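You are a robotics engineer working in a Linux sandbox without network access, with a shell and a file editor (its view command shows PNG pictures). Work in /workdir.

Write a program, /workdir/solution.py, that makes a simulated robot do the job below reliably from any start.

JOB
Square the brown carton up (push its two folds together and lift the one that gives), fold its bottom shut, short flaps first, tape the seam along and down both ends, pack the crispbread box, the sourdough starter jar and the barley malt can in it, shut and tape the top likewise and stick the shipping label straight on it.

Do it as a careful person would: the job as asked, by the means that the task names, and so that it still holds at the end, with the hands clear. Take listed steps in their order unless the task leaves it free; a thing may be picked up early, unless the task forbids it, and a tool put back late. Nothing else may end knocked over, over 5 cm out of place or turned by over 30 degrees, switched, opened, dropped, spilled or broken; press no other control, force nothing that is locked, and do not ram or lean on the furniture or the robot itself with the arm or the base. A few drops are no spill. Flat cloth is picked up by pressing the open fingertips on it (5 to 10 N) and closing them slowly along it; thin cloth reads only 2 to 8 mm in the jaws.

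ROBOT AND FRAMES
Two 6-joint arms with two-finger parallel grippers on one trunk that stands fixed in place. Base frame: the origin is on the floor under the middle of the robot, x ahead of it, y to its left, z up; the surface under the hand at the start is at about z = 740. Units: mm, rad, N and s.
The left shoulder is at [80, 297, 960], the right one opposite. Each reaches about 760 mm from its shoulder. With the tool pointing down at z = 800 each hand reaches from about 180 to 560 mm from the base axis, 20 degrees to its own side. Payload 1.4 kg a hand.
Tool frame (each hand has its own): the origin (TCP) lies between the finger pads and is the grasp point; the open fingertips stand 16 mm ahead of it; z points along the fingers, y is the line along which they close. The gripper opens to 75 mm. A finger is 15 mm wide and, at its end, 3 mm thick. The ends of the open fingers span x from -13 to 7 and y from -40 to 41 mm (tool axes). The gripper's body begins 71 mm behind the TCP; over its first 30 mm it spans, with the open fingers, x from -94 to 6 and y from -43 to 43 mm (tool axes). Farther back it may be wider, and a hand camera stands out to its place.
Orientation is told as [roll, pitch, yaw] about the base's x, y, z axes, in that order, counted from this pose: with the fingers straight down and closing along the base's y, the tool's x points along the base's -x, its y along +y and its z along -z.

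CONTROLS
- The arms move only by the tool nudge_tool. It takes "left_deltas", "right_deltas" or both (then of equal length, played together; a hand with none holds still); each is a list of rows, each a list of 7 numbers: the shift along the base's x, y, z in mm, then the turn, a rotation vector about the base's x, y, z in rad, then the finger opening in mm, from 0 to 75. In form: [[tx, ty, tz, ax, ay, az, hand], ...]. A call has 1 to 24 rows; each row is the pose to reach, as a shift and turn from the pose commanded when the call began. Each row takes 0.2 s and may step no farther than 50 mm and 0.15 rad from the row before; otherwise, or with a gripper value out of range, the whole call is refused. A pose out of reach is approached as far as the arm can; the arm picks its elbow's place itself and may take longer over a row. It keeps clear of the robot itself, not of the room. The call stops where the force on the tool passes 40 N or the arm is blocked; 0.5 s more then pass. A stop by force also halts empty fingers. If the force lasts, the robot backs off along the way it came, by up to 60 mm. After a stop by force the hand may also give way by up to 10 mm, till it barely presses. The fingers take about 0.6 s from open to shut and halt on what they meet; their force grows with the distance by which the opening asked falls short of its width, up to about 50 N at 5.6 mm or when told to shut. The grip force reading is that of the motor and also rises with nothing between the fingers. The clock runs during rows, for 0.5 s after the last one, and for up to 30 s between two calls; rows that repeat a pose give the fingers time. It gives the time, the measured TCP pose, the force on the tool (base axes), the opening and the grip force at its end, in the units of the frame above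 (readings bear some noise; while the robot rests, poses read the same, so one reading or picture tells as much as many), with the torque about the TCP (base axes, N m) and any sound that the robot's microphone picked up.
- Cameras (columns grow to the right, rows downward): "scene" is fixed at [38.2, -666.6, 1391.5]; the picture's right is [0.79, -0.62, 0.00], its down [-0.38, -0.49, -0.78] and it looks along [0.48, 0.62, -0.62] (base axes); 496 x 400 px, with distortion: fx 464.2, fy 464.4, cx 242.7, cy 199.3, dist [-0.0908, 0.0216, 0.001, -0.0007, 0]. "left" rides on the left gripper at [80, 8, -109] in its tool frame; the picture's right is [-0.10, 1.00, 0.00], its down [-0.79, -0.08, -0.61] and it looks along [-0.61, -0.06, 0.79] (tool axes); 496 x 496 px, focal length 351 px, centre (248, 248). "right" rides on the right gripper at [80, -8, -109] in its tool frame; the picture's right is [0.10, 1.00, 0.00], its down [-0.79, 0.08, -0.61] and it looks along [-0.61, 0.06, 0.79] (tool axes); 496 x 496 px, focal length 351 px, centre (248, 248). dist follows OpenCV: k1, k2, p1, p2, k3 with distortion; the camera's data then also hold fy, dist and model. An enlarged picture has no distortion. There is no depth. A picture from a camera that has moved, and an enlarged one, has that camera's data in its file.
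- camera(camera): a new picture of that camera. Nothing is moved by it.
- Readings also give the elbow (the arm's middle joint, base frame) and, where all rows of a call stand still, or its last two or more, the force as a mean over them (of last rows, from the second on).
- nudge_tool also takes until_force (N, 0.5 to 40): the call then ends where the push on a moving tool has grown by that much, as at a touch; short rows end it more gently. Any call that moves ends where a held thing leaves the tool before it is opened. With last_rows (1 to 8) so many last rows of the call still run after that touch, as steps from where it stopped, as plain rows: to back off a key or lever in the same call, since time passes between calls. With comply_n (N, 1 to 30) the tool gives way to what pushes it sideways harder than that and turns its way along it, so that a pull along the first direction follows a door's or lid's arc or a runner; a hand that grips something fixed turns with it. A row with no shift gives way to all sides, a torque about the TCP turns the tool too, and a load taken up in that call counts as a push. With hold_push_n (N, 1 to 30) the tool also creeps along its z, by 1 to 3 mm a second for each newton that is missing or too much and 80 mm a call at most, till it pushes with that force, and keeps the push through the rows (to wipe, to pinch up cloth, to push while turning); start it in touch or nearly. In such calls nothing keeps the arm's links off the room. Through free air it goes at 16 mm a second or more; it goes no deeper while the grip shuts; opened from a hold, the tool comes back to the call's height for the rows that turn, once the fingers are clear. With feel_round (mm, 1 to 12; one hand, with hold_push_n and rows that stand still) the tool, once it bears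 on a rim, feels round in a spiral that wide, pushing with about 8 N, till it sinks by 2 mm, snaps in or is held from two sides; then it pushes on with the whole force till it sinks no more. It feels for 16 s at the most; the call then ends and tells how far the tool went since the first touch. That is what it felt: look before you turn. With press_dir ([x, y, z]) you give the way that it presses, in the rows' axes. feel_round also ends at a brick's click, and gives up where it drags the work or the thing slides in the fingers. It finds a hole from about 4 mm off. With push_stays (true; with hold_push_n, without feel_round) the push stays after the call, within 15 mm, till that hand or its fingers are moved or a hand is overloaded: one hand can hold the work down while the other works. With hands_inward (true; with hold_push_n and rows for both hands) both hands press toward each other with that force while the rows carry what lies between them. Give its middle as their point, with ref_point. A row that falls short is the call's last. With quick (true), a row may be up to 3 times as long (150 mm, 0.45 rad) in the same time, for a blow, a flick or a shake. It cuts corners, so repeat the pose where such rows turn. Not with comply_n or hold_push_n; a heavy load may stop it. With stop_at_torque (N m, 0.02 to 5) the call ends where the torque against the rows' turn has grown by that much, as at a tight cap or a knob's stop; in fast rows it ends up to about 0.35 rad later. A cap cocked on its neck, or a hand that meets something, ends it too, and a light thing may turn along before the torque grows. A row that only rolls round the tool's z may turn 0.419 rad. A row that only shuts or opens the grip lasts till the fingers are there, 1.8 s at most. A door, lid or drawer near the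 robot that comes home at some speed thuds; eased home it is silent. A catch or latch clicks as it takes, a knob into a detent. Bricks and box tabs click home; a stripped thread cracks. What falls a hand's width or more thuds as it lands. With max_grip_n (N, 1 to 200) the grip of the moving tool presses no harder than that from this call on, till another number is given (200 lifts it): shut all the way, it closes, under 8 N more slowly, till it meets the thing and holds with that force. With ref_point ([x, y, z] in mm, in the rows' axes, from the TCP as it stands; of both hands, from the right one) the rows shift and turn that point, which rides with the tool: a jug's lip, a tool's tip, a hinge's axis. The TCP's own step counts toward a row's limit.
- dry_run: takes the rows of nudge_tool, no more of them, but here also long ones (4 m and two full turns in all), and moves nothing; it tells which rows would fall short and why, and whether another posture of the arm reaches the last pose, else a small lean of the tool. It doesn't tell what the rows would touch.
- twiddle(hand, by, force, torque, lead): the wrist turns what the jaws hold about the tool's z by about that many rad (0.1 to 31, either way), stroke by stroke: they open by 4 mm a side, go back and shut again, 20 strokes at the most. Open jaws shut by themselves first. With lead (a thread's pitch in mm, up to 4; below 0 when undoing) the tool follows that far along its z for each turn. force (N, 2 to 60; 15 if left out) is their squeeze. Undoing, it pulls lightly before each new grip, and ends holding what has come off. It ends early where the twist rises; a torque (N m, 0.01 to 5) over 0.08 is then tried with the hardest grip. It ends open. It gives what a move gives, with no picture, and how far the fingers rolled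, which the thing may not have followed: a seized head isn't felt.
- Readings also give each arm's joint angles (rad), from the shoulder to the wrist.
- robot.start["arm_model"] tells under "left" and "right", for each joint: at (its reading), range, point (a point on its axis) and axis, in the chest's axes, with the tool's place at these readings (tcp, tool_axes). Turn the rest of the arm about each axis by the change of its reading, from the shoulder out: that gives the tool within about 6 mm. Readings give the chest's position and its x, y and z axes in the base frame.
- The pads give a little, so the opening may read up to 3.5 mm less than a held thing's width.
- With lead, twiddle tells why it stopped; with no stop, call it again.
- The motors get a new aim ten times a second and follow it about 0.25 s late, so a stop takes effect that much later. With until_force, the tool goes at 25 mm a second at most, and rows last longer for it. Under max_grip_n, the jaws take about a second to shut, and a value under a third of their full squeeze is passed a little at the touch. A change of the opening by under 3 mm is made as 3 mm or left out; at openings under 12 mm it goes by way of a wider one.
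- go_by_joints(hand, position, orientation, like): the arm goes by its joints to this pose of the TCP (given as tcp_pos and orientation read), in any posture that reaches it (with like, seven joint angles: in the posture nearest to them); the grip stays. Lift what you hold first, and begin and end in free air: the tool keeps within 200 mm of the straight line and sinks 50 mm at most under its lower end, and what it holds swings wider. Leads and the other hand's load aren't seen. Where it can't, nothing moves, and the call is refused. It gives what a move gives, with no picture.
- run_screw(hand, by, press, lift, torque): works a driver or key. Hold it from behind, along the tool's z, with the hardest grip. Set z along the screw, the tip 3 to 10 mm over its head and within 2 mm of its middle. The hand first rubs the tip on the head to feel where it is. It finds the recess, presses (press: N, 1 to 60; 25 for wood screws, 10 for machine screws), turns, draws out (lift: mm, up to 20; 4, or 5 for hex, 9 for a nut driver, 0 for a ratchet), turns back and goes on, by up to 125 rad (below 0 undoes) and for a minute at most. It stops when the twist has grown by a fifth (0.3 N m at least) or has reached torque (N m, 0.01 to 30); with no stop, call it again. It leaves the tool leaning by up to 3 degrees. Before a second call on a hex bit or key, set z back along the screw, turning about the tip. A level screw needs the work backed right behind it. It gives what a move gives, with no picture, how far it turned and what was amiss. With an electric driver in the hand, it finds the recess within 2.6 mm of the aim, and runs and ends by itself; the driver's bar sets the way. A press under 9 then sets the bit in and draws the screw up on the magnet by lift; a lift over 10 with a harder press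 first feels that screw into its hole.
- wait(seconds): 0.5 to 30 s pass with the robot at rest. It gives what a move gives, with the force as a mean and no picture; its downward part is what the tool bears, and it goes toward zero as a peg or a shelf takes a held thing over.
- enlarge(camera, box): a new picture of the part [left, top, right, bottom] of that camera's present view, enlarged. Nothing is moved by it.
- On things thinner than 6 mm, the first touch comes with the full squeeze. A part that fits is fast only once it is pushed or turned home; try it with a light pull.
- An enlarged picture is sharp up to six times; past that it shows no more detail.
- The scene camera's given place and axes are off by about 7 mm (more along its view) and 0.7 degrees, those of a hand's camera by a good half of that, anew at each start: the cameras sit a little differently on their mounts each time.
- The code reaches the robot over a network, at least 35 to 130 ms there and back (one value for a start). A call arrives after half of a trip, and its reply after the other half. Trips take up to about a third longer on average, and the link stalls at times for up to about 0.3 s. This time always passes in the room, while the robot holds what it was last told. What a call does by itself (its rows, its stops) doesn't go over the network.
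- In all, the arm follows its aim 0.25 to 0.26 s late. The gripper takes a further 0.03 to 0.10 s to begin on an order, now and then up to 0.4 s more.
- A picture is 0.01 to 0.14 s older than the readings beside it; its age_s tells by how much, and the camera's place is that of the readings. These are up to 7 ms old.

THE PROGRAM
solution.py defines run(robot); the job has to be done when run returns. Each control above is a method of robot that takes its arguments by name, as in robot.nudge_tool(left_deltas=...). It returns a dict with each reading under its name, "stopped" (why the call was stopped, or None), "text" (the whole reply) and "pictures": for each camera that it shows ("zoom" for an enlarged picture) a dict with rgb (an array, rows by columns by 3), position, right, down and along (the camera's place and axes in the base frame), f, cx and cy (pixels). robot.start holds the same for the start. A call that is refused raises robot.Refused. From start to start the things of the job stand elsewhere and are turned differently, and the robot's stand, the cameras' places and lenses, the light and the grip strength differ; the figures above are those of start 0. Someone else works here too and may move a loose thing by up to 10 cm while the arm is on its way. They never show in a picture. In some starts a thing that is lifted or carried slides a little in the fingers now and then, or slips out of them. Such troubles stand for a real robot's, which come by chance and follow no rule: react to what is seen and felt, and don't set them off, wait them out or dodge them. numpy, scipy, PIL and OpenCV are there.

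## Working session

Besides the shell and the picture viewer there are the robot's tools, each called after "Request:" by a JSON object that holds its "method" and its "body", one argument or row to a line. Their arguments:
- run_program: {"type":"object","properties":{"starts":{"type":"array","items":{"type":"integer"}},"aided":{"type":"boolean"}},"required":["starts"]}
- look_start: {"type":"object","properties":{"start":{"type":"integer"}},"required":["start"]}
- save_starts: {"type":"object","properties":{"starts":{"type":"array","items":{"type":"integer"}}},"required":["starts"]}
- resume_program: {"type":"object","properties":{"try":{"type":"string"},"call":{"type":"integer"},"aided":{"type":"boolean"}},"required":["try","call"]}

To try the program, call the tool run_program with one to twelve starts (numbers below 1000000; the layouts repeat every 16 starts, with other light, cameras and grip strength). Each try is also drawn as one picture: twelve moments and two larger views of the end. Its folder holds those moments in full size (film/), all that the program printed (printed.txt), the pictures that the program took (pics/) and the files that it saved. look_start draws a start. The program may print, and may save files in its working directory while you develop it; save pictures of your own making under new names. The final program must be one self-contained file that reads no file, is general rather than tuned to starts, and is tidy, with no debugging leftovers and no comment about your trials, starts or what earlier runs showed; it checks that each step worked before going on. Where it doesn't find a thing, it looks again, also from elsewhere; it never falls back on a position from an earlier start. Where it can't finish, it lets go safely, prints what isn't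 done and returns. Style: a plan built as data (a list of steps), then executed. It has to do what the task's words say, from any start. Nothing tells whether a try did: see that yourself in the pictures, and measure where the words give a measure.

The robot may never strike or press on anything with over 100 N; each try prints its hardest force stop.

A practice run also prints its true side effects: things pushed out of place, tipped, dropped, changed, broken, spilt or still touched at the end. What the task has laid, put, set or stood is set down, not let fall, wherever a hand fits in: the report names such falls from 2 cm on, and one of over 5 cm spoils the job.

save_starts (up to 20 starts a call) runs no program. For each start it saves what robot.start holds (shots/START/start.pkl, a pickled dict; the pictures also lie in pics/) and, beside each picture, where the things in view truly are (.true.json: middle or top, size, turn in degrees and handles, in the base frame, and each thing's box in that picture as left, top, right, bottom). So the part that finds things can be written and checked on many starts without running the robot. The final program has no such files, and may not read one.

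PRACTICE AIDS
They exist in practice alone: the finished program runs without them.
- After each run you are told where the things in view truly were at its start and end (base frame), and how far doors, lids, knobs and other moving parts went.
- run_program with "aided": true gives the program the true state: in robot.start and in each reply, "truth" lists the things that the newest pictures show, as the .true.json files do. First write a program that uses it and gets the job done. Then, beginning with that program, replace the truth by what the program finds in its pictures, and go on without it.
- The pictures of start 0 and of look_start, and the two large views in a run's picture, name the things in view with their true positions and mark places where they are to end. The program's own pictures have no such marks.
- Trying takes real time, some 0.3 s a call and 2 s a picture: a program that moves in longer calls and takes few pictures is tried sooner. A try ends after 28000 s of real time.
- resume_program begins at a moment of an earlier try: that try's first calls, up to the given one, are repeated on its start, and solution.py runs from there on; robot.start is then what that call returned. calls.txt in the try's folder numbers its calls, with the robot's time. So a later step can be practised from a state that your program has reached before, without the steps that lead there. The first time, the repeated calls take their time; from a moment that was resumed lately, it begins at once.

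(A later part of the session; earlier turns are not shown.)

```bash
cd /workdir; cat src/30*.py src/40*.py
```

```text
# ---------------------------------------------------------------- pictures

FINGER = np.vstack([box_corners((-12, -2, 15), (7, 6, 19)), box_corners((-30, -2, -56), (8, 25, -50)),
                    box_corners((-82, -2, -71), (8, 30, -66))])


def ramp(values, none, full):
    return np.clip((values - none) / (full - none), 0, 1)


def sample(image, uv, outside=0.0):
    """Values of a picture at places (..., 2)."""
    flat = (uv.reshape(-1, 2) - 0.5).astype(np.float32)
    flat = np.pad(flat, ((0, 256 - len(flat) % 256), (0, 0))).reshape(-1, 256, 2)
    values = cv2.remap(image, flat, None, cv2.INTER_LINEAR, borderValue=outside)
    return values.reshape(-1, *image.shape[2:])[:uv.size // 2].reshape(uv.shape[:-1] + image.shape[2:])


class View:
    """A picture, with the state of the arms when it was taken."""

    def __init__(self, arms, camera, picture, whites):
        self.camera = camera
        self.rgb = cv2.GaussianBlur(np.asarray(picture['rgb'], np.float32), (0, 0), 0.7) + 4
        self.size = vec(*self.rgb.shape[1::-1])
        self.focal, self.centre = picture['f'], vec(picture['cx'], picture['cy'])
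        left, _, right = np.linalg.svd(np.column_stack([picture[k] for k in ('right', 'down', 'along')]))
        self.told = Pose(picture['position'], left @ right)
        self.joints = {hand: arms.bent_joints(hand) for hand in HANDS}
        self.gaps = {hand: arms.opening(hand) for hand in HANDS}
        self.shake = np.zeros(6) + 1e-6
        if camera in HANDS:
            self.told = arms.reading(camera).inv() * self.told
            self.shake = vec(0.7, 0.7, 0.7, 0.002, 0.002, 0.002) * (1 + norm(arms.goal[camera].force) / 3)
        self.whites, self.maps, self.brightness = whites, {}, None
        self.add_white(self.eye(arms.errors))

    def add_white(self, eye):
        """The table's colour, where enough of it shows, goes to this camera's list."""
        spots = np.array([(x, y, TABLE) for x in range(330, 640, 8) for y in range(-420, 420, 8)])
        colours = sample(self.rgb, self.pixels(eye, spots)[0], math.nan)
        colours = colours[np.isfinite(colours[:, 0]) & (colours[:, 1] > 70)]
        if len(colours) > 150:
            blue = colours[:, 2]
            white = np.median(colours[(blue >= np.percentile(blue, 65)) & (blue <= np.percentile(blue, 90))], 0)
            if white[0] < 1.55 * white[2]:
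                self.whites.setdefault(self.camera, []).append(white)
                self.brightness = white[1]

    def eye(self, errors):
        """The camera's true pose."""
        own = errors[ERROR_SLOT[self.camera]]
        if self.camera == 'scene':
            return displaced(self.told, own)
        return true_tool(self.camera, self.joints[self.camera], errors) * displaced(self.told, own[12:])

    def eye_by_errors(self, errors):
        """How the camera shifts and turns with each unknown error."""
        change = np.zeros((6, len(errors)))
        if self.camera == 'scene':
            change[:, ERROR_SLOT['scene']] = np.eye(6)
        else:
            q = self.joints[self.camera] + errors[ERROR_SLOT[self.camera]][:6]
            place, by_foot = footing(self.camera, errors).inv()(self.eye(errors).p), np.eye(6)
            by_foot[:3, 3:] = -skew(place - FOOT[self.camera])
            change[:, ERROR_SLOT[self.camera]] = np.hstack(
                [jacobian(self.camera, q, place), by_foot, np.kron(np.eye(2), tool_at(self.camera, q).R)])
        return change

    def pixels(self, eye, points):
        seen = eye.inv()(points)
        return self.centre + self.focal * seen[..., :2] / np.maximum(seen[..., 2:], 1.0), seen[..., 2]

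    def colour(self, kind):
        """For each pixel, how much it looks like that kind of surface (0 to 1)."""
        if not self.maps:
            white = np.median(self.whites.get(self.camera, [vec(205, 192, 174)]), 0)
            white = white * (self.brightness or white[1]) / white[1]
            red, green, blue = np.moveaxis(np.log(self.rgb / white).astype(np.float32), 2, 0)
            u, v, light = red - green, green - blue, np.exp(green)
            warm, off = (0.48 * u + 0.875 * v) / 0.33, np.abs(0.875 * u - 0.48 * v)
            plain = ramp(np.hypot(u, v), 0.24, 0.14)
            self.maps = {
                'card': ramp(warm, 0.15, 0.9) * ramp(off, 0.25, 0.15) * ramp(light, 0.08, 0.16),
                'orange': ramp(warm, 0.7, 1.9) * ramp(off, 0.4, 0.25),
                'red': ramp(u - 0.5 * v, 0.12, 0.65),
                'green': ramp(-u, 0.06, 0.33) * ramp(v, -0.08, 0.0),
                'blue': ramp(-v - 0.3 * u, 0.12, 0.4),
                'dark': plain * ramp(light, 0.7, 0.45),
                'pale': ramp(light, 0.45, 0.85) * ramp(np.hypot(u, v), 0.26, 0.12),
                'light': light}
        return self.maps[kind]

    def hidden(self, errors, depth):
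        """1 where the robot may stand in front of something at that depth."""
        eye, mask = self.eye(errors), np.zeros(self.rgb.shape[:2], np.float32)
        for hand in HANDS:
            if hand == self.camera:
                mask[int(0.73 * len(mask)):] = 1
                for side in (1, -1):
                    finger = (FINGER + self.gaps[hand] / 2 * Y) * (1, side, 1)
                    uv = self.pixels(eye, true_tool(hand, self.joints[hand], errors)(finger))[0]
                    cv2.fillConvexPoly(mask, cv2.convexHull(uv.astype(np.int32)), 1.0)
            else:
                q = self.joints[hand] + errors[ERROR_SLOT[hand]][:6]
                middles, radii = arm_balls(hand, q, hand_balls(hand, self.gaps[hand]))
                for uv, far, radius in zip(*self.pixels(eye, footing(hand, errors)(middles)), radii):
                    if radius < far < depth + 100:
                        cv2.circle(mask, tuple(int(k) for k in uv), int(self.focal * (radius + 3) / far), 1.0, -1)
        return mask


class Outline:
    """Spots along the outline of convex parts in a view: each lies on the edge between two corners.

    A 'blank' part only hides the outline of others; a 'pale' one is drawn on top of them.
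    """

    def __init__(self, view, eye, parts, spacing):
        corners = np.vstack([corners for _, corners in parts])
        uv, depth = view.pixels(eye, corners)
        cover = np.zeros(view.rgb.shape[:2], np.float32)
        spots, first = [np.zeros((0, 6))], 0
        for number, (_, own) in enumerate(parts):
            index, first = np.arange(first, first + len(own)), first + len(own)
            if depth[index].min() < 20:
                continue
            ring = index[cv2.convexHull(uv[index].astype(np.float32), returnPoints=False)[:, 0]]
            cv2.fillConvexPoly(cover, np.round(16 * (uv[ring] - 0.5)).astype(np.int32), 1.0, shift=4)
            sides = uv[np.roll(ring, -1)] - uv[ring]
            lengths = np.linalg.norm(sides, axis=1) + 1e-9
            along = np.arange(spacing / 2, lengths.sum(), spacing)
            side = np.searchsorted(np.cumsum(lengths), along)
            share = 1 - (np.cumsum(lengths)[side] - along) / lengths[side]
            outward = sides[side, ::-1] * (1, -1) / lengths[side, None]
            spots.append(np.column_stack([ring[side], np.roll(ring, -1)[side], share, outward, 0 * side + number]))
        spots = np.vstack(spots)
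        start, end, share = spots[:, 0].astype(int), spots[:, 1].astype(int), spots[:, 2]
        self.uv = uv[start] + share[:, None] * (uv[end] - uv[start])
        kinds = np.array([kind for kind, _ in parts])[spots[:, 5].astype(int)]
        covered = np.maximum(*(sample(cover, self.uv + k * spots[:, 3:5]) for k in (2.0, 4.0)))
        keep = ((covered < 0.3) | (kinds == 'pale')) & (kinds != 'blank')
        share = share * depth[start] / (share * depth[start] + (1 - share) * depth[end])
        self.start, self.end, self.share, self.uv = start[keep], end[keep], share[keep, None], self.uv[keep]
        self.outward, self.kinds, self.depth = spots[keep, 3:5], kinds[keep], float(np.mean(depth))

    def points(self, corners):
        return corners[self.start] + self.share * (corners[self.end] - corners[self.start])

    def measure(self, view, hidden, reach):
        """Where the colour ends along each spot's normal: the pixel, whether it was found, whether it could be."""
        width = max(6, int(reach))
        offsets = np.arange(-2 * math.ceil(reach) - width, 2 * math.ceil(reach) + width + 1) / 2
        places = self.uv[:, None] + offsets[:, None] * self.outward[:, None]
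        profile = np.zeros(places.shape[:2])
        for kind in set(self.kinds):
            profile[self.kinds == kind] = sample(view.colour(kind), places[self.kinds == kind])
        sums = [np.cumsum(values, 1) for values in (profile, sample(hidden, places, 1.0))]
        inner, outer = sums[0][:, width:-width] - sums[0][:, :-2 * width], sums[0][:, 2 * width:] - sums[0][:, width:-width]
        blind = sums[1][:, 2 * width:] - sums[1][:, :-2 * width] > 0.5
        middles = offsets[width:-width] + 0.25
        step = (inner - outer) / width
        best = np.argmax(np.where(blind, -1, step) - 0.15 * np.abs(middles) / reach, 1)
        rows, at = np.arange(len(best)), np.clip(best, 1, len(middles) - 2)
        before, here, after = (step[rows, at + k] for k in (-1, 0, 1))
        found = (here > 0.4) & ~blind[rows, at] & (at == best)
        fine = np.clip(0.25 * (after - before) / np.maximum(2 * here - before - after, 1e-3), -0.5, 0.5)
        return self.uv + (middles[at] + fine)[:, None] * self.outward, found, ~blind[:, len(middles) // 2] | found


class Eyes:
    """Finds things by their outlines, and learns the arms' and cameras' errors while it does."""

    def __init__(self, arms):
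        self.arms = arms
        self.scene = {k: v for k, v in arms.robot.start['pictures']['scene'].items() if k != 'rgb'}
        self.frame = arms.robot.start['pictures']['scene']['rgb'].shape[1::-1]
        self.whites = {}

    def hand_view(self, hand):
        return View(self.arms, hand, self.arms.call('camera', camera=hand)['pictures'][hand], self.whites)

    def scene_view(self, point, width):
        """The scene camera's view of a patch that wide round a point."""
        seen = [np.dot(point - vec(*self.scene['position']), self.scene[k]) for k in ('right', 'down', 'along')]
        size = np.minimum(self.scene['f'] * width / seen[2], self.frame)
        middle = vec(self.scene['cx'], self.scene['cy']) + self.scene['f'] * vec(*seen[:2]) / seen[2]
        corner = np.clip(middle - size / 2, 0, self.frame - size)
        reply = self.arms.call('enlarge', camera='scene', box=[int(k) for k in (*corner, *(corner + size))])
        return View(self.arms, 'scene', reply['pictures']['zoom'], self.whites)

    def patches(self, thing, views, taken):
        """The thing moved to the places where most of its colour shows, outside the taken blocks."""
        kind, corners = thing.parts()[0]
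        grid = np.array([[(x, y, corners[:, 2].mean()) for y in range(-620, 621, 10)] for x in range(220, 860, 10)])
        shade = np.nan_to_num(self.shade(views, grid, kind))
        for other in taken:
            shade *= off_block(grid[..., None, :], 0, *other) > 10
        shade = cv2.GaussianBlur(shade, (0, 0), min(6.0, thing.girth / 120))
        for _ in range(3):
            place = grid[np.unravel_index(np.argmax(shade), shade.shape)]
            shade[np.linalg.norm(grid - place, axis=-1) < 90] = 0
            yield thing.moved(Pose(level(place, thing.pose.p[2]), thing.pose.R))

    def search(self, thing, views, span, turns, step):
        """The thing shifted over the table and turned to where its outline fits best."""
        ticks = np.arange(-span, span + 1, step)
        shifts = np.array([(x, y, 0.0) for x in ticks for y in ticks])
        scores = np.zeros((len(turns), len(shifts)))
        for view in views:
            eye, soft = view.eye(self.arms.errors), {}
            depth = float(view.pixels(eye, thing.pose.p)[1])
            if depth < 60:
                continue
            width = max(2.0, 0.8 * step * view.focal / depth)
            shown = 1 - view.hidden(self.arms.errors, depth)
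            for row, angle in zip(scores, turns):
                parts = thing.moved(thing.pose.turned(Z, angle)).parts()
                outline = Outline(view, eye, parts, max(width, thing.girth / 70 * view.focal / depth))
                uv = view.pixels(eye, shifts[:, None] + outline.points(np.vstack([c for _, c in parts])))[0]
                for kind in set(outline.kinds):
                    if kind not in soft:
                        soft[kind] = cv2.GaussianBlur((view.colour(kind) - 0.5) * shown, (0, 0), width / 2)
                    own = outline.kinds == kind
                    inner, outer = (sample(soft[kind], uv[:, own] + k * width * outline.outward[own]) for k in (-1, 1))
                    row += np.minimum(inner, -outer).clip(-0.15, None).sum(1) / len(own)
        angle, shift = np.unravel_index(np.argmax(scores), scores.shape)
        return thing.moved(thing.pose.turned(Z, turns[angle]).shifted(shifts[shift]))

    def fit(self, thing, views, reaches=(12, 8, 5, 3, 2), learn=True):
        """The thing as it fits the views best, or None where too little of its outline is borne out."""
        own, known = len(thing.spread), len(self.arms.errors)
        x = np.zeros(own + known + 6 * len(views))
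        prior = np.diag(np.concatenate([thing.spread, np.ones(known)] + [view.shake for view in views]) ** -2.0)
        prior[own:own + known, own:own + known] = np.linalg.inv(self.arms.doubt)
        hidden = {}

        def corners_at(values):
            return np.vstack([corners for _, corners in thing.varied(values).parts()])

        for reach in reaches:
            errors, corners = self.arms.errors + x[own:own + known], corners_at(x[:own])
            parts = thing.varied(x[:own]).parts()
            by_own = np.stack([(corners_at(x[:own] + 0.01 * e) - corners) / 0.01 for e in np.eye(own)], -1)
            sights, could = [], 0
            for number, view in enumerate(views):
                slot = slice(own + known + 6 * number, own + known + 6 * number + 6)
                eye = view.eye(errors)
                eye = Pose(eye.p + x[slot][:3], from_rotvec(x[slot][3:]) @ eye.R)
                outline = Outline(view, eye, parts, 5.0)
                if not len(outline.uv) or outline.depth < 60:
                    continue
                if number not in hidden:
                    hidden[number] = view.hidden(errors, outline.depth)
                scale = view.focal / outline.depth
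                pixels, found, visible = outline.measure(view, hidden[number], max(2.0, reach * scale))
                points = outline.points(corners)
                uv, depth = view.pixels(eye, points)
                slant = np.sum((uv - view.centre) * outline.outward, 1) / view.focal
                pull = np.column_stack([outline.outward, -slant]) @ eye.R.T * (view.focal / depth[:, None])
                by_eye = np.hstack([-pull, np.cross(pull, points - eye.p)])
                rows = np.zeros((len(uv), len(x)))
                moves = by_own[outline.start] + outline.share[..., None] * (by_own[outline.end] - by_own[outline.start])
                rows[:, :own] = np.einsum('nk,nkp->np', pull, moves)
                rows[:, own:own + known], rows[:, slot] = by_eye @ view.eye_by_errors(errors), by_eye
                noise = max(0.7, 0.6 * scale, reach * scale / 4)
                sights.append(np.column_stack([rows, np.sum((pixels - uv) * outline.outward, 1)])[found] / noise)
                could += visible.sum()
            sights = np.vstack(sights + [np.zeros((0, len(x) + 1))])
            rows, misses, change = sights[:, :-1], sights[:, -1], np.zeros(len(x))
            for softness in (9, 4, 2, 1.5, 1.5):
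                weights = 0.15 / (1 + (misses - rows @ change) ** 2 / softness)
                knowledge = prior + rows.T @ (weights[:, None] * rows)
                change = np.linalg.solve(knowledge, rows.T @ (weights * misses) - prior @ x)
            x += change
        borne_out = np.sum(np.abs(misses - rows @ change) < 2.5)
        doubt = np.linalg.inv(knowledge)
        fitted = thing.varied(x[:own])
        fitted.match, fitted.doubt = borne_out / max(could, 1), np.sqrt(np.diag(doubt)[:own])
        if borne_out < 20 or fitted.match < thing.least_match:
            return None
        if learn:
            self.arms.errors = self.arms.errors + x[own:own + known]
            self.arms.doubt = doubt[own:own + known, own:own + known] + np.diag((0.01 * ERROR_SIZE) ** 2)
        return fitted

    def shade(self, views, points, kind):
        """How much each point looks like that kind of surface, as a mean over the views that show it."""
        total, count = np.zeros(points.shape[:-1]), np.zeros(points.shape[:-1])
        for view in views:
            eye = view.eye(self.arms.errors)
            uv, depth = view.pixels(eye, points)
            shown = (depth > 60) & (sample(view.hidden(self.arms.errors, depth.mean()), uv, 1.0) < 0.5)
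            total, count = total + shown * sample(view.colour(kind), uv), count + shown
        return np.where(count > 0, total / np.maximum(count, 1), math.nan)


# ---------------------------------------------------------------- the things

class Thing:
    """A rigid thing on the table: coloured convex parts and the box that bounds it, in its own axes."""

    least_match = 0.45
    plane = np.eye(3)

    def __init__(self, name, shapes, low, high, period, balls=(), weight=0.0, handle=None):
        self.name, self.shapes, self.low, self.high = name, shapes, vec(*low), vec(*high)
        self.period, self.round_one = period, period == 0
        self.balls, self.weight, self.kind = np.array(balls, float), weight, self
        self.grip_y, self.width = handle or (0.0, 2 * self.high[1])
        self.girth = 2 * float(np.sum(self.high[:2] - self.low[:2]))
        self.spread = vec(30, 30, 0.01 if self.round_one else 15)
        self.pose = Pose((0, 0, TABLE - self.low[2]))

    def moved(self, pose):
        twin = object.__new__(type(self))
        twin.__dict__.update(self.__dict__, pose=pose)
        return twin

    def varied(self, values):
        return self.moved(self.pose.turned(self.plane[:, 2], values[2]).shifted(self.plane[:, :2] @ values[:2]))

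    def toppled(self):
        """The thing fallen over about its y."""
        twin = self.moved(Pose(level(self.pose.p, TABLE + self.high[0]), turn(Y, 90)))
        twin.period, twin.spread = 360, vec(30, 30, 15)
        return twin

    @property
    def upright(self):
        return self.pose.R[2, 2] > 0.9

    def between(self, tool):
        """The thing, given in tool axes, as it may lie between the jaws of a tool with that pose."""
        twin = self.moved(tool * self.pose)
        twin.plane, twin.spread, twin.least_match = tool.R[:, [2, 0, 1]], vec(12, 12, 8), 0.25
        return twin

    def parts(self):
        return [(kind, self.pose(corners)) for kind, corners in self.shapes]

    def block(self):
        return block(self.pose, self.low, self.high)

    def blocks(self):
        return [self.block()]

    def footprint(self):
        """Points round the box that bounds it, just above the table."""
        pose, half = self.block()
        corners = pose(CORNERS * half)
        return np.array([level(a + share * (b - a), TABLE + 5) for a, b in itertools.combinations(corners, 2)
                         for share in (0, 0.25, 0.5, 0.75, 1)])


JAR = Thing('sourdough starter jar', [('green', drum_corners((0, 0), 27, 24, 36))],
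            (-27, -27, -36), (27, 27, 36), 0, [(0, 0, z, 29) for z in (-12, 14)], 1.5)
CAN = Thing('barley malt can', [('red', drum_corners((0, 0), 26, -33, 33)), ('blank', drum_corners((0, 0), 28, 33, 41))],
            (-26, -26, -35), (26, 26, 35), 0, [(0, 0, z, 28) for z in (-12, 14)], 1.5)
CRISPBREAD, FLAT_CRISPBREAD = (
    Thing('crispbread box', [('blue', box_corners(-half, half))], -half, half, 180,
          [(x, (half[1] - 24) * side, (half[2] - 21) * side, 28) for x in (-33, 0, 33) for side in (-1, 1)], 1.0)
    for half in (vec(55, 24, 33), vec(55, 33, 24)))
GOODS = (CRISPBREAD, JAR, CAN)

# The tape gun's axes: x toward its nose, y toward its blade, z up as it lies.
HANDLE_Y, ROLLER = -18.3, vec(140, -49, 0)
GUN = Thing('tape gun', [('red', box_corners((-153, HANDLE_Y - 10, -16), (-27, HANDLE_Y + 10, 16))),
                         ('orange', drum_corners((36, 10), 52.5, -24, 24)),
                         ('orange', prism_corners([(83, 33), (84, 34), (131, -57), (130, -58)], -24, 24)),
                         ('orange', drum_corners(ROLLER[:2], 12.5, -24, 24)),
                         ('blank', prism_corners([(-41, 21), (-41, -33), (128, -52), (140, -28), (-10, 23)], -29, -25))],
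            (-153, -62, -29), (153, 63, 29), 360,
            [(x, HANDLE_Y, 0, 19) for x in range(-137, -20, 28)] + [(36, 10, 0, 57), (95, -25, 0, 30), (132, -40, 0, 27)],
            4.4, (HANDLE_Y, 20.0))

# How a thing may lie after it has slipped from the fingers.
RESTINGS = {GUN.name: [GUN], JAR.name: [JAR, JAR.toppled()], CAN.name: [CAN, CAN.toppled()],
            CRISPBREAD.name: [CRISPBREAD, FLAT_CRISPBREAD, CRISPBREAD.toppled()]}

# The feeder's x points from the label's free end to its far end; the label's middle is its origin.
FEEDER = Thing('label feeder', [('dark', box_corners((-22, -59, -75), (84, 59, -1))),
                                ('pale', box_corners((-26, -38, -0.1), (57, 38, 0))),
                                ('blank', box_corners((-60, -42, -3), (-22, 42, 1)))], (-57, -60, -75), (85, 60, 1), 360)

LONG, WIDE, CARD, FLAP = 220.0, 150.0, 3.5, 75.0
LONG_WALL, SHORT_WALL = 50.7, 47.0
BOTTOM, TOP = 0, 1
LONG_WALLS, SHORT_WALLS = [0, 2], [1, 3]
# Where flaps come to rest: when they have been folded down, and when they have been pressed right back.
SPRUNG, CREASED = 52.0, 92.0


class Carton(Thing):
    """Axes: x along the long walls, y from the bottom to the top. Walls 0 and 2 are long, 1 and 3 short.

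    `fold` is the angle between the walls, `flaps[end, wall]` how far each flap is folded in.
    """

    def __init__(self):
        self.name, self.girth, self.period, self.round_one = 'carton', 1100.0, 360, False
        self.pose, self.fold, self.flaps = Pose(), 2.0, np.zeros((2, 4))
        self.loose, self.spread = [], vec(30, 30, 10, 0.01)

    def posed(self, pose=None, fold=None):
        """The carton so placed, resting on the table."""
        twin = self.moved(self.pose if pose is None else pose)
        twin.fold, twin.flaps = self.fold if fold is None else fold, self.flaps.copy()
        twin.pose = twin.pose.shifted((TABLE - twin.pose(twin.slabs())[..., 2].min()) * Z)
        return twin

    def doubting(self, fold=0.01, flaps=(), by=15.0):
        """The carton with its fold and these flaps to be measured too."""
        twin = self.moved(self.pose)
        twin.loose, twin.spread = list(flaps), vec(30, 30, 10, fold, *[by] * len(flaps))
        return twin

    def varied(self, values):
        twin = self.posed(super().varied(values).pose, self.fold + values[3])
        for flap, change in zip(self.loose, values[4:]):
            twin.flaps[flap] += change
        return twin

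    def with_flaps(self, walls, angles):
        """The carton with these flaps of its upper end so folded."""
        twin = self.posed().doubting()
        twin.flaps[self.upper_end, walls] = angles
        return twin

    def sheared(self, fold):
        """The lying carton with that fold, its lower wall staying where it is."""
        return self.posed(self.pose.shifted(WIDE / 2 * (cos(fold) - cos(self.fold)) * self.pose.R[:, 0]), fold)

    def rivals(self):
        """The other states in which a step may have left the carton at this place."""
        if not self.standing:
            return [self.sheared(fold).doubting(fold=15) for fold in (2, 25, 55, 85)]
        loose = [(self.upper_end, wall) for wall in LONG_WALLS]
        return [self.with_flaps(LONG_WALLS, angles).doubting(3, loose, 8)
                for angles in (*itertools.product((0, SPRUNG), repeat=2), (90, 90))]

    def creases(self):
        slope = WIDE / 2 * vec(cos(self.fold), 0, sin(self.fold))
        return np.array([a * LONG / 2 * X + b * slope for a, b in ((-1, -1), (1, -1), (1, 1), (-1, 1))])

    def slabs(self):
        """Corners of the four walls, each followed by its bottom flap and its top flap."""
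        creases, slabs, shares = self.creases(), [], (CORNERS + 1) / 2
        for wall in range(4):
            start, span = creases[wall], creases[(wall + 1) % 4] - creases[wall]
            along, half = unit(span), SHORT_WALL if wall % 2 else LONG_WALL
            out = vec(along[2], 0, -along[0])
            slabs.append(start - half * Y + shares @ [span, 2 * half * Y, CARD * out])
            for end, up in ((BOTTOM, -Y), (TOP, Y)):
                c, s = cos(self.flaps[end, wall]), sin(self.flaps[end, wall])
                face = c * out + s * up
                slabs.append(start + 3 * along + half * up + CARD / 2 * (out - face)
                             + shares @ [span - 6 * along, FLAP * (c * up - s * out), CARD * face])
        return np.array(slabs)

    def hinge(self, end, wall):
        """The middle of a flap's hinge; x points into the carton and z along the open flap."""
        start, finish = self.creases()[[wall, (wall + 1) % 4]]
        along, up = unit(finish - start), Y if end == TOP else -Y
        inward = vec(-along[2], 0, along[0])
        return self.pose * Pose((start + finish - CARD * inward) / 2 + (SHORT_WALL if wall % 2 else LONG_WALL) * up,
                                np.column_stack([inward, np.cross(up, inward), up]))

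    def facing(self, direction, walls=range(4)):
        """The wall whose outside looks most nearly that way."""
        return min(walls, key=lambda wall: self.hinge(TOP, wall).R[:, 0] @ direction)

    @property
    def upper_end(self):
        return TOP if self.pose.R[2, 1] > 0 else BOTTOM

    @property
    def standing(self):
        return abs(self.pose.R[2, 1]) > 0.9

    @property
    def upper_flaps(self):
        return self.flaps[self.upper_end]

    def lid(self):
        """The middle of the shut upper end; x points along the seam toward the robot."""
        return lying(*(self.pose.p + (LONG_WALL + CARD / 2) * Z), 180 + wrap(self.pose.yaw, 180))

    def floor(self):
        """The middle of the floor inside; x points along the long walls away from the robot."""
        return lying(*level(self.pose.p, TABLE + 2 * CARD + 1), wrap(self.pose.yaw, 180))

    def parts(self):
        return [('card', corners) for corners in self.pose(self.slabs())]

    def block(self):
        corners = self.slabs().reshape(-1, 3)
        return block(self.pose, corners.min(0), corners.max(0))

    def blocks(self):
        """One block for each wall and flap."""
        parts = []
        for corners in self.pose(self.slabs()):
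            sides = corners[[4, 2, 1]] - corners[0]
            sizes = np.linalg.norm(sides, axis=1)
            parts.append((Pose(corners.mean(0), sides.T / sizes), sizes / 2))
        return parts
```

```bash
cd /workdir; cat src/50*.py src/60*.py
```

```text
# ---------------------------------------------------------------- the work bench

LOOKOUT = {hand: Pose((330, 290 * SIDE[hand], 1035), down(-3 * SIDE[hand], 20)) for hand in HANDS}
# Postures (x, y, z, yaw, lean, side, as for the left hand) from which the cameras show the arms' errors.
POSTURES = ((400, 150, 1020, -25, 16, 0), (430, 140, 900, -85, 5, 0), (440, 170, 930, 20, 5, -40),
            (330, 110, 880, -35, 35, 0), (470, 150, 900, -110, -5, 25))


def mirrored(x, y, z, yaw, lean, side):
    return {hand: Pose((x, y * s, z), down(yaw * s, lean, side * s)) for hand, s in SIDE.items()}


def best_fit(fits):
    return max(filter(None, fits), key=lambda fit: fit.match, default=None)


class Bench:
    """What is known of the table and the things on it, with the means to look at them and to get about."""

    def __init__(self, robot):
        self.arms = Arms(robot)
        self.eyes = Eyes(self.arms)
        self.things = {}
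        self.edge = self.ends = self.site = self.flat_site = None
        self.held, self.homes, self.lost, self.packed = {}, {}, set(), set()
        self.sights, self.landings = [], []

    @property
    def carton(self):
        return self.things['carton']

    @property
    def free(self):
        return [hand for hand in HANDS if hand not in self.held]

    def put(self, thing):
        self.things[thing.name] = thing
        return thing

    def hold(self, hand, thing, pose):
        """The hand has the thing at about that pose in tool axes, centred and squared by the jaws."""
        self.things.pop(thing.name, None)
        if not thing.round_one:
            across = pose.R[:, 1] * np.sign(pose.R[1, 1])
            pose = Pose(R=from_rotvec(np.cross(across, Y))) * pose
        pose = pose.shifted(-pose(thing.grip_y * Y)[1] * Y)
        middle = pose(20 * X if thing.name == GUN.name else 0 * X)
        if hand not in self.held:
            self.arms.goal[hand] = Way(self.arms.aim(hand), None, -thing.weight * Z, middle)
        self.held[hand] = thing.moved(pose)
        self.arms.load[hand] = Load(thing.weight, middle, np.column_stack([pose(thing.balls[:, :3]), thing.balls[:, 3]]))

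    def release(self, hand, pose=None):
        thing, way, load = self.held.pop(hand), self.arms.goal[hand], self.arms.load[hand]
        self.arms.goal[hand] = Way(way.pose, None, way.force + load.weight * Z, load.middle)
        self.arms.load[hand] = Load()
        if pose is not None:
            self.put(thing.moved(pose))

    def grips(self, hand, thing):
        return abs(self.arms.opening(hand) + 1.5 - thing.width) < 7

    def check_grip(self, hand):
        if not self.grips(hand, self.held[hand]):
            raise Trouble(f'the {self.held[hand].name} has left the fingers')

    def look_in_hand(self, hand, cameras):
        """Measures how the held thing lies between the jaws."""
        self.check_grip(hand)
        thing, tool = self.held[hand], self.arms.pose(hand)
        views = self.views(thing.between(tool), cameras)
        guesses = [thing.moved(Pose(R=turn(Y, angle)) * thing.pose).between(tool) for angle in (0, -10, 10)]
        found = best_fit(self.eyes.fit(guess, views, (16, 12, 8, 5, 3, 2), learn=False) for guess in guesses)
        if found:
            self.hold(hand, thing, tool.inv() * found.pose)
        return self.held[hand]

    def lift(self, hand, height):
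        self.arms.run({hand: Way(self.arms.aim(hand).shifted(height * Z), pace=8, rest=1)})

    def blocks(self, without=()):
        """The table, what stands beside and behind it, and the things on it."""
        if self.ends is None:
            room = (((150, -900, 0), (1200, 900, 830)), ((0, 450, 0), (1200, 900, 2000)),
                    ((0, -900, 0), (1200, -450, 920)), ((620, -900, 0), (1200, 900, 1200)))
            return [block(Pose(), *corners) for corners in room]
        right, left = self.ends
        room = (((self.edge - 10, -900, 0), (1200, 900, TABLE - 10)), ((0, left + 110, 0), (1200, 1200, 2000)),
                ((0, -1200, 0), (1200, right - 100, 910)))
        leaflet = block(Pose((max(630, self.edge + 370), 0, TABLE), turn(Y, 26)), (0, -270, -100), (300, 380, 320))
        return [block(Pose(), *corners) for corners in room] + [leaflet] + \
            [part for name, thing in self.things.items() if name not in without for part in thing.blocks()]

    def ease(self, stages, without=()):
        """The least free distance (mm) that these stages leave, a joint near its end counting as little."""
        router, in_joints, in_room = Router(self.arms, self.blocks(without)), 60.0, 60.0
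        for stage in stages:
            joints = {hand: joints_for(hand, way.pose) for hand, way in stage.items()}
            for hand, (q, room) in joints.items():
                other = joints[OTHER[hand]][0] if len(joints) == 2 else None
                in_joints = min(in_joints, 150 * room - 5)
                if room > 0:
                    in_room = min(in_room, router.clearance(hand, q, other, stage[hand].gap))
        return float(min(in_joints, in_room, in_joints + in_room - 15))

    def go(self, targets, pace=45.0):
        """Brings hands through free air to their targets, each a pose or a Way. Fingers shut first and open last."""
        arms = self.arms
        arms.regain()
        ways = {hand: target if isinstance(target, Way) else Way(target) for hand, target in targets.items()}
        for idle in set(HANDS) - set(ways) - set(self.held):
            joints = {hand: joints_for(hand, ways.get(hand, arms.goal[hand]).pose)[0] for hand in HANDS}
            if not arms.goal[idle].force.any() and Router(arms, []).between(joints) < 22:
                ways[idle] = Way(HOME[idle])
        arms.trim.update({hand: np.zeros(6) for hand in ways})
        shutting = {hand: Way(arms.aim(hand), way.gap, rest=2) for hand, way in ways.items()
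                    if way.gap is not None and way.gap < arms.gap[hand] - 3}
        if shutting:
            arms.run(shutting)
        stages = Router(arms, self.blocks()).stages({hand: way.pose for hand, way in ways.items()}, pace)
        arms.run(*stages, {hand: Way(way.pose, way.gap, rest=1) for hand, way in ways.items()})

    def watching(self, hands, point, distance):
        """A free stage in which the hands' cameras have a point well in view."""
        def choices(hand):
            for rise, swing in itertools.product((50, 40, 62), (20, 0, 40, -20, -40)):
                yaw = bearing(point - FOOT[hand]) - swing * SIDE[hand]
                R = down(yaw, 70 - rise)
                eye = point + distance * (sin(rise) * Z - cos(rise) * heading(yaw))
                yield Way(Pose(eye - R @ vec(80, 0, -109), R), 75)

        best = [sorted(choices(hand), key=lambda way: -min(30.0, self.ease([{hand: way}])))[:6] for hand in hands]
        return max((dict(zip(hands, ways)) for ways in itertools.product(*best)),
                   key=lambda stage: min(30.0, self.ease([stage])))

    def views(self, thing, hands):
        views = [self.eyes.hand_view(hand) for hand in hands]
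        return views + [self.eyes.scene_view(thing.pose.p, 150 + thing.girth / 2.5)]

    def find(self, thing, views):
        """The thing wherever on the table these views show it, or None."""
        taken = [other.block() for name, other in self.things.items() if name != thing.name]
        taken.append(block(Pose(), (0, -900, 0), ((self.edge or 300) + 10, 900, 1000)))
        turns = np.arange(0, thing.period or 1, 8)
        best = None
        for guess in self.eyes.patches(thing, views, taken):
            guess = self.eyes.search(guess, views[:7], min(100.0, thing.girth / 7), turns, 9)
            found = self.eyes.fit(guess, views, (20, 14, 10, 7, 5, 3, 2), learn=False)
            if found and (best is None or found.match > best.match):
                best = found
            if best and best.match > 0.65:
                break
        return best

    def locate(self, thing, views):
        """The thing where it was expected or near there, or None."""
        found = self.eyes.fit(thing, views, learn=False)
        if found is None or found.match < 0.65:
            turns = np.arange(-40, 41, 8) if thing.period else [0]
            other = self.eyes.fit(self.eyes.search(thing, views, 126, turns, 9), views, learn=False)
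            if other and (found is None or other.match > found.match + 0.05):
                found = other
        return found

    def measure(self, thing, views, rivals=None):
        """Locates a thing and learns from it. Where it fits poorly, its rivals are tried too."""
        found = self.locate(thing, views)
        if rivals and (found is None or found.match < 0.85):
            other = best_fit(self.locate(rival, views) for rival in rivals(found or thing))
            if other and (found is None or other.match > found.match + 0.05):
                found = other
        return found and self.eyes.fit(found, views, (3, 2))

    def overviews(self):
        """Views of the whole table, from one place after another."""
        for poses in (LOOKOUT, mirrored(*POSTURES[0]), HOME):
            self.go({hand: Way(poses[hand], 75) for hand in self.free})
            yield [self.eyes.hand_view(hand) for hand in self.free] + [self.eyes.scene_view(vec(480, 0, TABLE), 1100)]

    def look(self, thing, hands=HANDS, rivals=None):
        """Measures a thing from where the hands are; if that fails, they look again from elsewhere."""
        for views in itertools.chain([self.views(thing, hands)], self.overviews()):
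            found = self.measure(thing, views, rivals) or self.find(thing, views)
            if found:
                self.sights = views
                return self.put(found)
        raise Trouble(f'the {thing.name} is not to be seen')

    def inspect(self, expected=None):
        """The free hands stand back and measure the carton, in whatever state it is."""
        carton = self.put(expected or self.carton)
        self.go(self.watching(self.free, carton.pose.p, 330))
        return self.look(carton, self.free, lambda found: found.rivals() + self.landings)

    def retrieve(self, name):
        """Looks for a thing that has slipped from the fingers, however it has come to lie."""
        for views in self.overviews():
            found = best_fit(self.find(resting, views) for resting in RESTINGS[name])
            if found:
                return self.put(found)
        return None


def calibrate(bench, views):
    """Finds the flat carton, and from it the errors of the arms and cameras."""
    arms, eyes, reaches = bench.arms, bench.eyes, (35, 25, 18, 12, 8, 5, 3, 2, 2)
    slots = np.array([(-35, side * y, 4.5) for side in (1, -1) for y in range(60, 120, 5)])
    for guess in list(eyes.patches(Carton().posed(), views[:5], [])):
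        arms.errors, arms.doubt = first_errors()
        carton = eyes.fit(eyes.search(guess, views[2:5], 96, np.arange(0, 180, 6), 12), views, reaches)
        if carton and carton.match > 0.65:
            poses = [carton.pose.turned(Z, angle) for angle in (0, 180)]
            carton = carton.posed(min(poses, key=lambda pose: np.nanmean(eyes.shade(views, pose(slots), 'light'))))
            arms.errors, arms.doubt = first_errors()
            return eyes.fit(carton, views, reaches) or carton
    raise Trouble('the flat carton is not to be seen')


def survey(bench):
    """Finds everything on the table, and the errors of the arms and cameras."""
    eyes, views = bench.eyes, []
    bench.things, bench.ends = {}, None
    for poses in (LOOKOUT, HOME, *[mirrored(*posture) for posture in POSTURES]):
        bench.go({hand: Way(pose, 75) for hand, pose in poses.items()})
        views += [eyes.hand_view(hand) for hand in HANDS]
        if poses is HOME:
            views.append(eyes.scene_view(vec(480, 0, TABLE), 1100))
    bench.go(HOME)
    bench.put(calibrate(bench, views))
    lines = np.array([[(x, y, TABLE) for y in range(-400, 400, 10)] for x in range(170, 420, 5)])
    light = np.array([eyes.shade([view], lines, 'light') for view in views])
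    steps = np.nanmean(np.abs(light[:, 2:] - light[:, :-2]).clip(0, 0.1), (0, 2))
    bench.edge = float(lines[1 + np.nanargmax(steps), 0, 0])
    for thing in (GUN, FEEDER, *GOODS):
        found = bench.find(thing, views)
        if found is None:
            raise Trouble(f'the {thing.name} is not to be seen')
        views.append(eyes.scene_view(found.pose.p, 150 + thing.girth / 4))
        bench.put(eyes.fit(found, views, (5, 3, 2)) or found)
    sides = np.concatenate([thing.footprint()[:, 1] for thing in bench.things.values()])
    bench.ends = sides.min(), sides.max()
    bench.site = vec(max(450.0, bench.edge + 95), 0, TABLE)
    bench.homes[GUN.name] = bench.things[GUN.name].pose


# ---------------------------------------------------------------- taking and setting down

HOVER = 45.0


def backed_off(pose, distance=HOVER):
    return pose.shifted(-distance * pose.R[:, 2])


def hand_for(thing):
    return 'left' if thing.pose.p[1] > 0 else 'right'


def grips_on(thing, leans):
    """Tool poses, in the thing's axes, that take it by its top."""
    yaws, shifts = (range(0, 360, 20), (0,)) if thing.round_one else ((0, 180), (0, -22))
    return [Pose(shift * heading(yaw) + (thing.high[2] - 20) * Z, down(yaw, lean))
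            for lean in leans for yaw in yaws for shift in shifts]


def grip_ease(bench, hand, thing, grip):
    pose = thing.pose * grip
    return bench.ease([{hand: Way(pose, 75)}, {hand: Way(backed_off(pose), 75)}], without=[thing.name])


def take(bench, hand, thing, grip, gap=75.0):
    """Closes the hand on a thing, after a last look from just above it. Where someone has moved it, it has a new home."""
    arms, expected = bench.arms, thing.pose
    for _ in range(4):
        bench.go({hand: Way(backed_off(thing.pose * grip), gap)})
        seen = bench.look(thing, [hand])
        moved, thing = (seen.pose * grip).gap_to(backed_off(arms.aim(hand), -HOVER)), seen
        if moved[0] < 12 and moved[1] < 0.15:
            break
    else:
        raise Trouble(f'the {thing.name} does not stay put')
    if grip_ease(bench, hand, thing, grip) < -8 and thing.name != GUN.name:
        raise Trouble(f'there is no room for the fingers at the {thing.name}')
    pose = thing.pose * grip
    arms.run({hand: Way(backed_off(pose, HOVER - 12), pace=12)}, {hand: Way(pose, pace=10, rest=1)})
    arms.settle(hand)
    arms.grip([hand], 0, thing.width)
    if not bench.grips(hand, thing):
        raise Trouble(f'the fingers have missed the {thing.name}')
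    if thing.name != GUN.name or thing.pose.gap_to(expected)[0] > 20:
        bench.homes[thing.name] = thing.pose
    bench.hold(hand, thing, arms.pose(hand).inv() * thing.pose)


def set_down(bench, hand, pose, gap=75.0, away=None):
    """Lowers what the hand holds from just above that pose, opens the fingers and draws them away."""
    arms, thing = bench.arms, bench.held[hand]
    tool = pose * thing.pose.inv()
    arms.run({hand: Way(tool.shifted(9 * Z), pace=8)},
             {hand: Way(tool, force=-(1.5 + thing.weight) * Z, at=thing.pose.p, pace=4, rest=2)})
    if arms.tip(hand)[2] > arms.aim(hand)(TIP)[2] + 25:
        raise Trouble(f'the {thing.name} does not go down')
    bench.check_grip(hand)
    bench.release(hand, pose)
    arms.run({hand: Way(tool, gap)})
    arms.grip([hand], gap)
    arms.run({hand: Way(backed_off(tool, HOVER + 10) if away is None else tool.shifted(away), pace=12)})


def carry_to(bench, hand, pose):
    """Sets what the hand holds down at that pose on the table."""
    thing = bench.held[hand]
    bench.go({hand: pose.shifted(22 * Z) * thing.pose.inv()}, pace=25)
    set_down(bench, hand, pose)
    bench.look((thing.kind.moved(pose) if pose.R[2, 2] > 0.9 else thing.moved(pose)), [hand])


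def move_aside(bench, thing, spot):
    """Stands a good upright on that spot."""
    hand = hand_for(thing)
    yaws = range(0, 360, 40) if thing.round_one or not thing.upright else bearing(spot - FOOT[hand]) + vec(0, 180)
    goals = [lying(*level(spot, TABLE - thing.low[2]), yaw) for yaw in yaws]
    grips = grips_on(thing, (5, 20) if thing.upright else (42, 52, 62))
    grips = sorted(grips, key=lambda grip: -min(25.0, grip_ease(bench, hand, thing, grip)))[:8]
    grip, goal = max(itertools.product(grips, goals), key=lambda pair: min(
        grip_ease(bench, hand, thing, pair[0]), grip_ease(bench, hand, thing.moved(pair[1]), pair[0]), 25.0)
        - 3 * pair[1].gap_to(thing.pose)[1])
    take(bench, hand, thing, grip)
    bench.lift(hand, 22)
    carry_to(bench, hand, goal)


def clear_place(bench):
    """Chooses where to square the carton up, and moves the goods out of the way of that work."""
    def rehearsal(site):
        stages, carton, track = [], bench.carton, [bench.carton]
        while not lies_ready(carton, site):
            moves, cartons = flat_shift(carton, site)
            stages, carton, track = stages + moves, cartons[-1], track + cartons
        return stages + squaring(carton), track

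    def merit(site):
        stages, track = rehearsal(site)
        rim = np.vstack([carton.footprint() for carton in track[3:]] + [level(site, TABLE + 5)])
        free = [off_block(rim, 0, *bench.things[name].block()) for name in (GUN.name, FEEDER.name)]
        free.append(bench.ease(stages, without=['carton'] + [good.name for good in GOODS]) + 10)
        return min(*free, 20.0) - 0.02 * abs(site[1] + 30)

    bench.flat_site = max((bench.site + y * Y for y in range(-110, 51, 20)), key=merit)
    stages, track = rehearsal(bench.flat_site)
    stages.append({'right': Way(bench.homes[GUN.name] * GUN_GRIP['right'], 50)})
    balls = np.vstack([np.column_stack([way.pose(on_tool[:, :3]), on_tool[:, 3]]) for stage in stages
                       for hand, way in stage.items() for on_tool in [hand_balls(hand, 40)]])
    swept = [carton.block() for carton in track] + [block(Pose(bench.site), (-200, -220, 0), (200, 260, 200))]

    def freedom(thing, spots):
        others = [other.block() for name, other in bench.things.items() if name not in (thing.name, 'carton')]
        middles, radii = spots[:, None] + thing.balls[:, :3] @ thing.pose.R.T, thing.balls[:, 3]
        return np.min([off_balls(middles, radii, balls[:, :3], balls[:, 3])]
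                      + [off_block(middles, radii, *part) for part in swept], 0), \
            np.min([off_block(middles, radii, *part) for part in others], 0)

    for good in sorted(GOODS, key=lambda good: -abs(bench.things[good.name].pose.p[1])):
        thing = bench.things[good.name]
        hand, now = hand_for(thing), freedom(thing, thing.pose.p[None])[0][0]
        if now > 15:
            continue
        spots = np.array([(x, y, thing.pose.p[2]) for x in np.arange(bench.edge + thing.high[0] + 15, 540, 10)
                          for y in np.arange(bench.ends[0] + 25, bench.ends[1] - 20, 10) if y * SIDE[hand] > 0])
        work, neighbours = freedom(thing.moved(Pose(thing.pose.p)), spots)
        merits = np.minimum(np.minimum(work, 45), neighbours - 5) - 0.03 * np.linalg.norm(spots - thing.pose.p, axis=1)
        if work[np.argmax(merits)] > now + 10:
            move_aside(bench, thing, spots[np.argmax(merits)])
```

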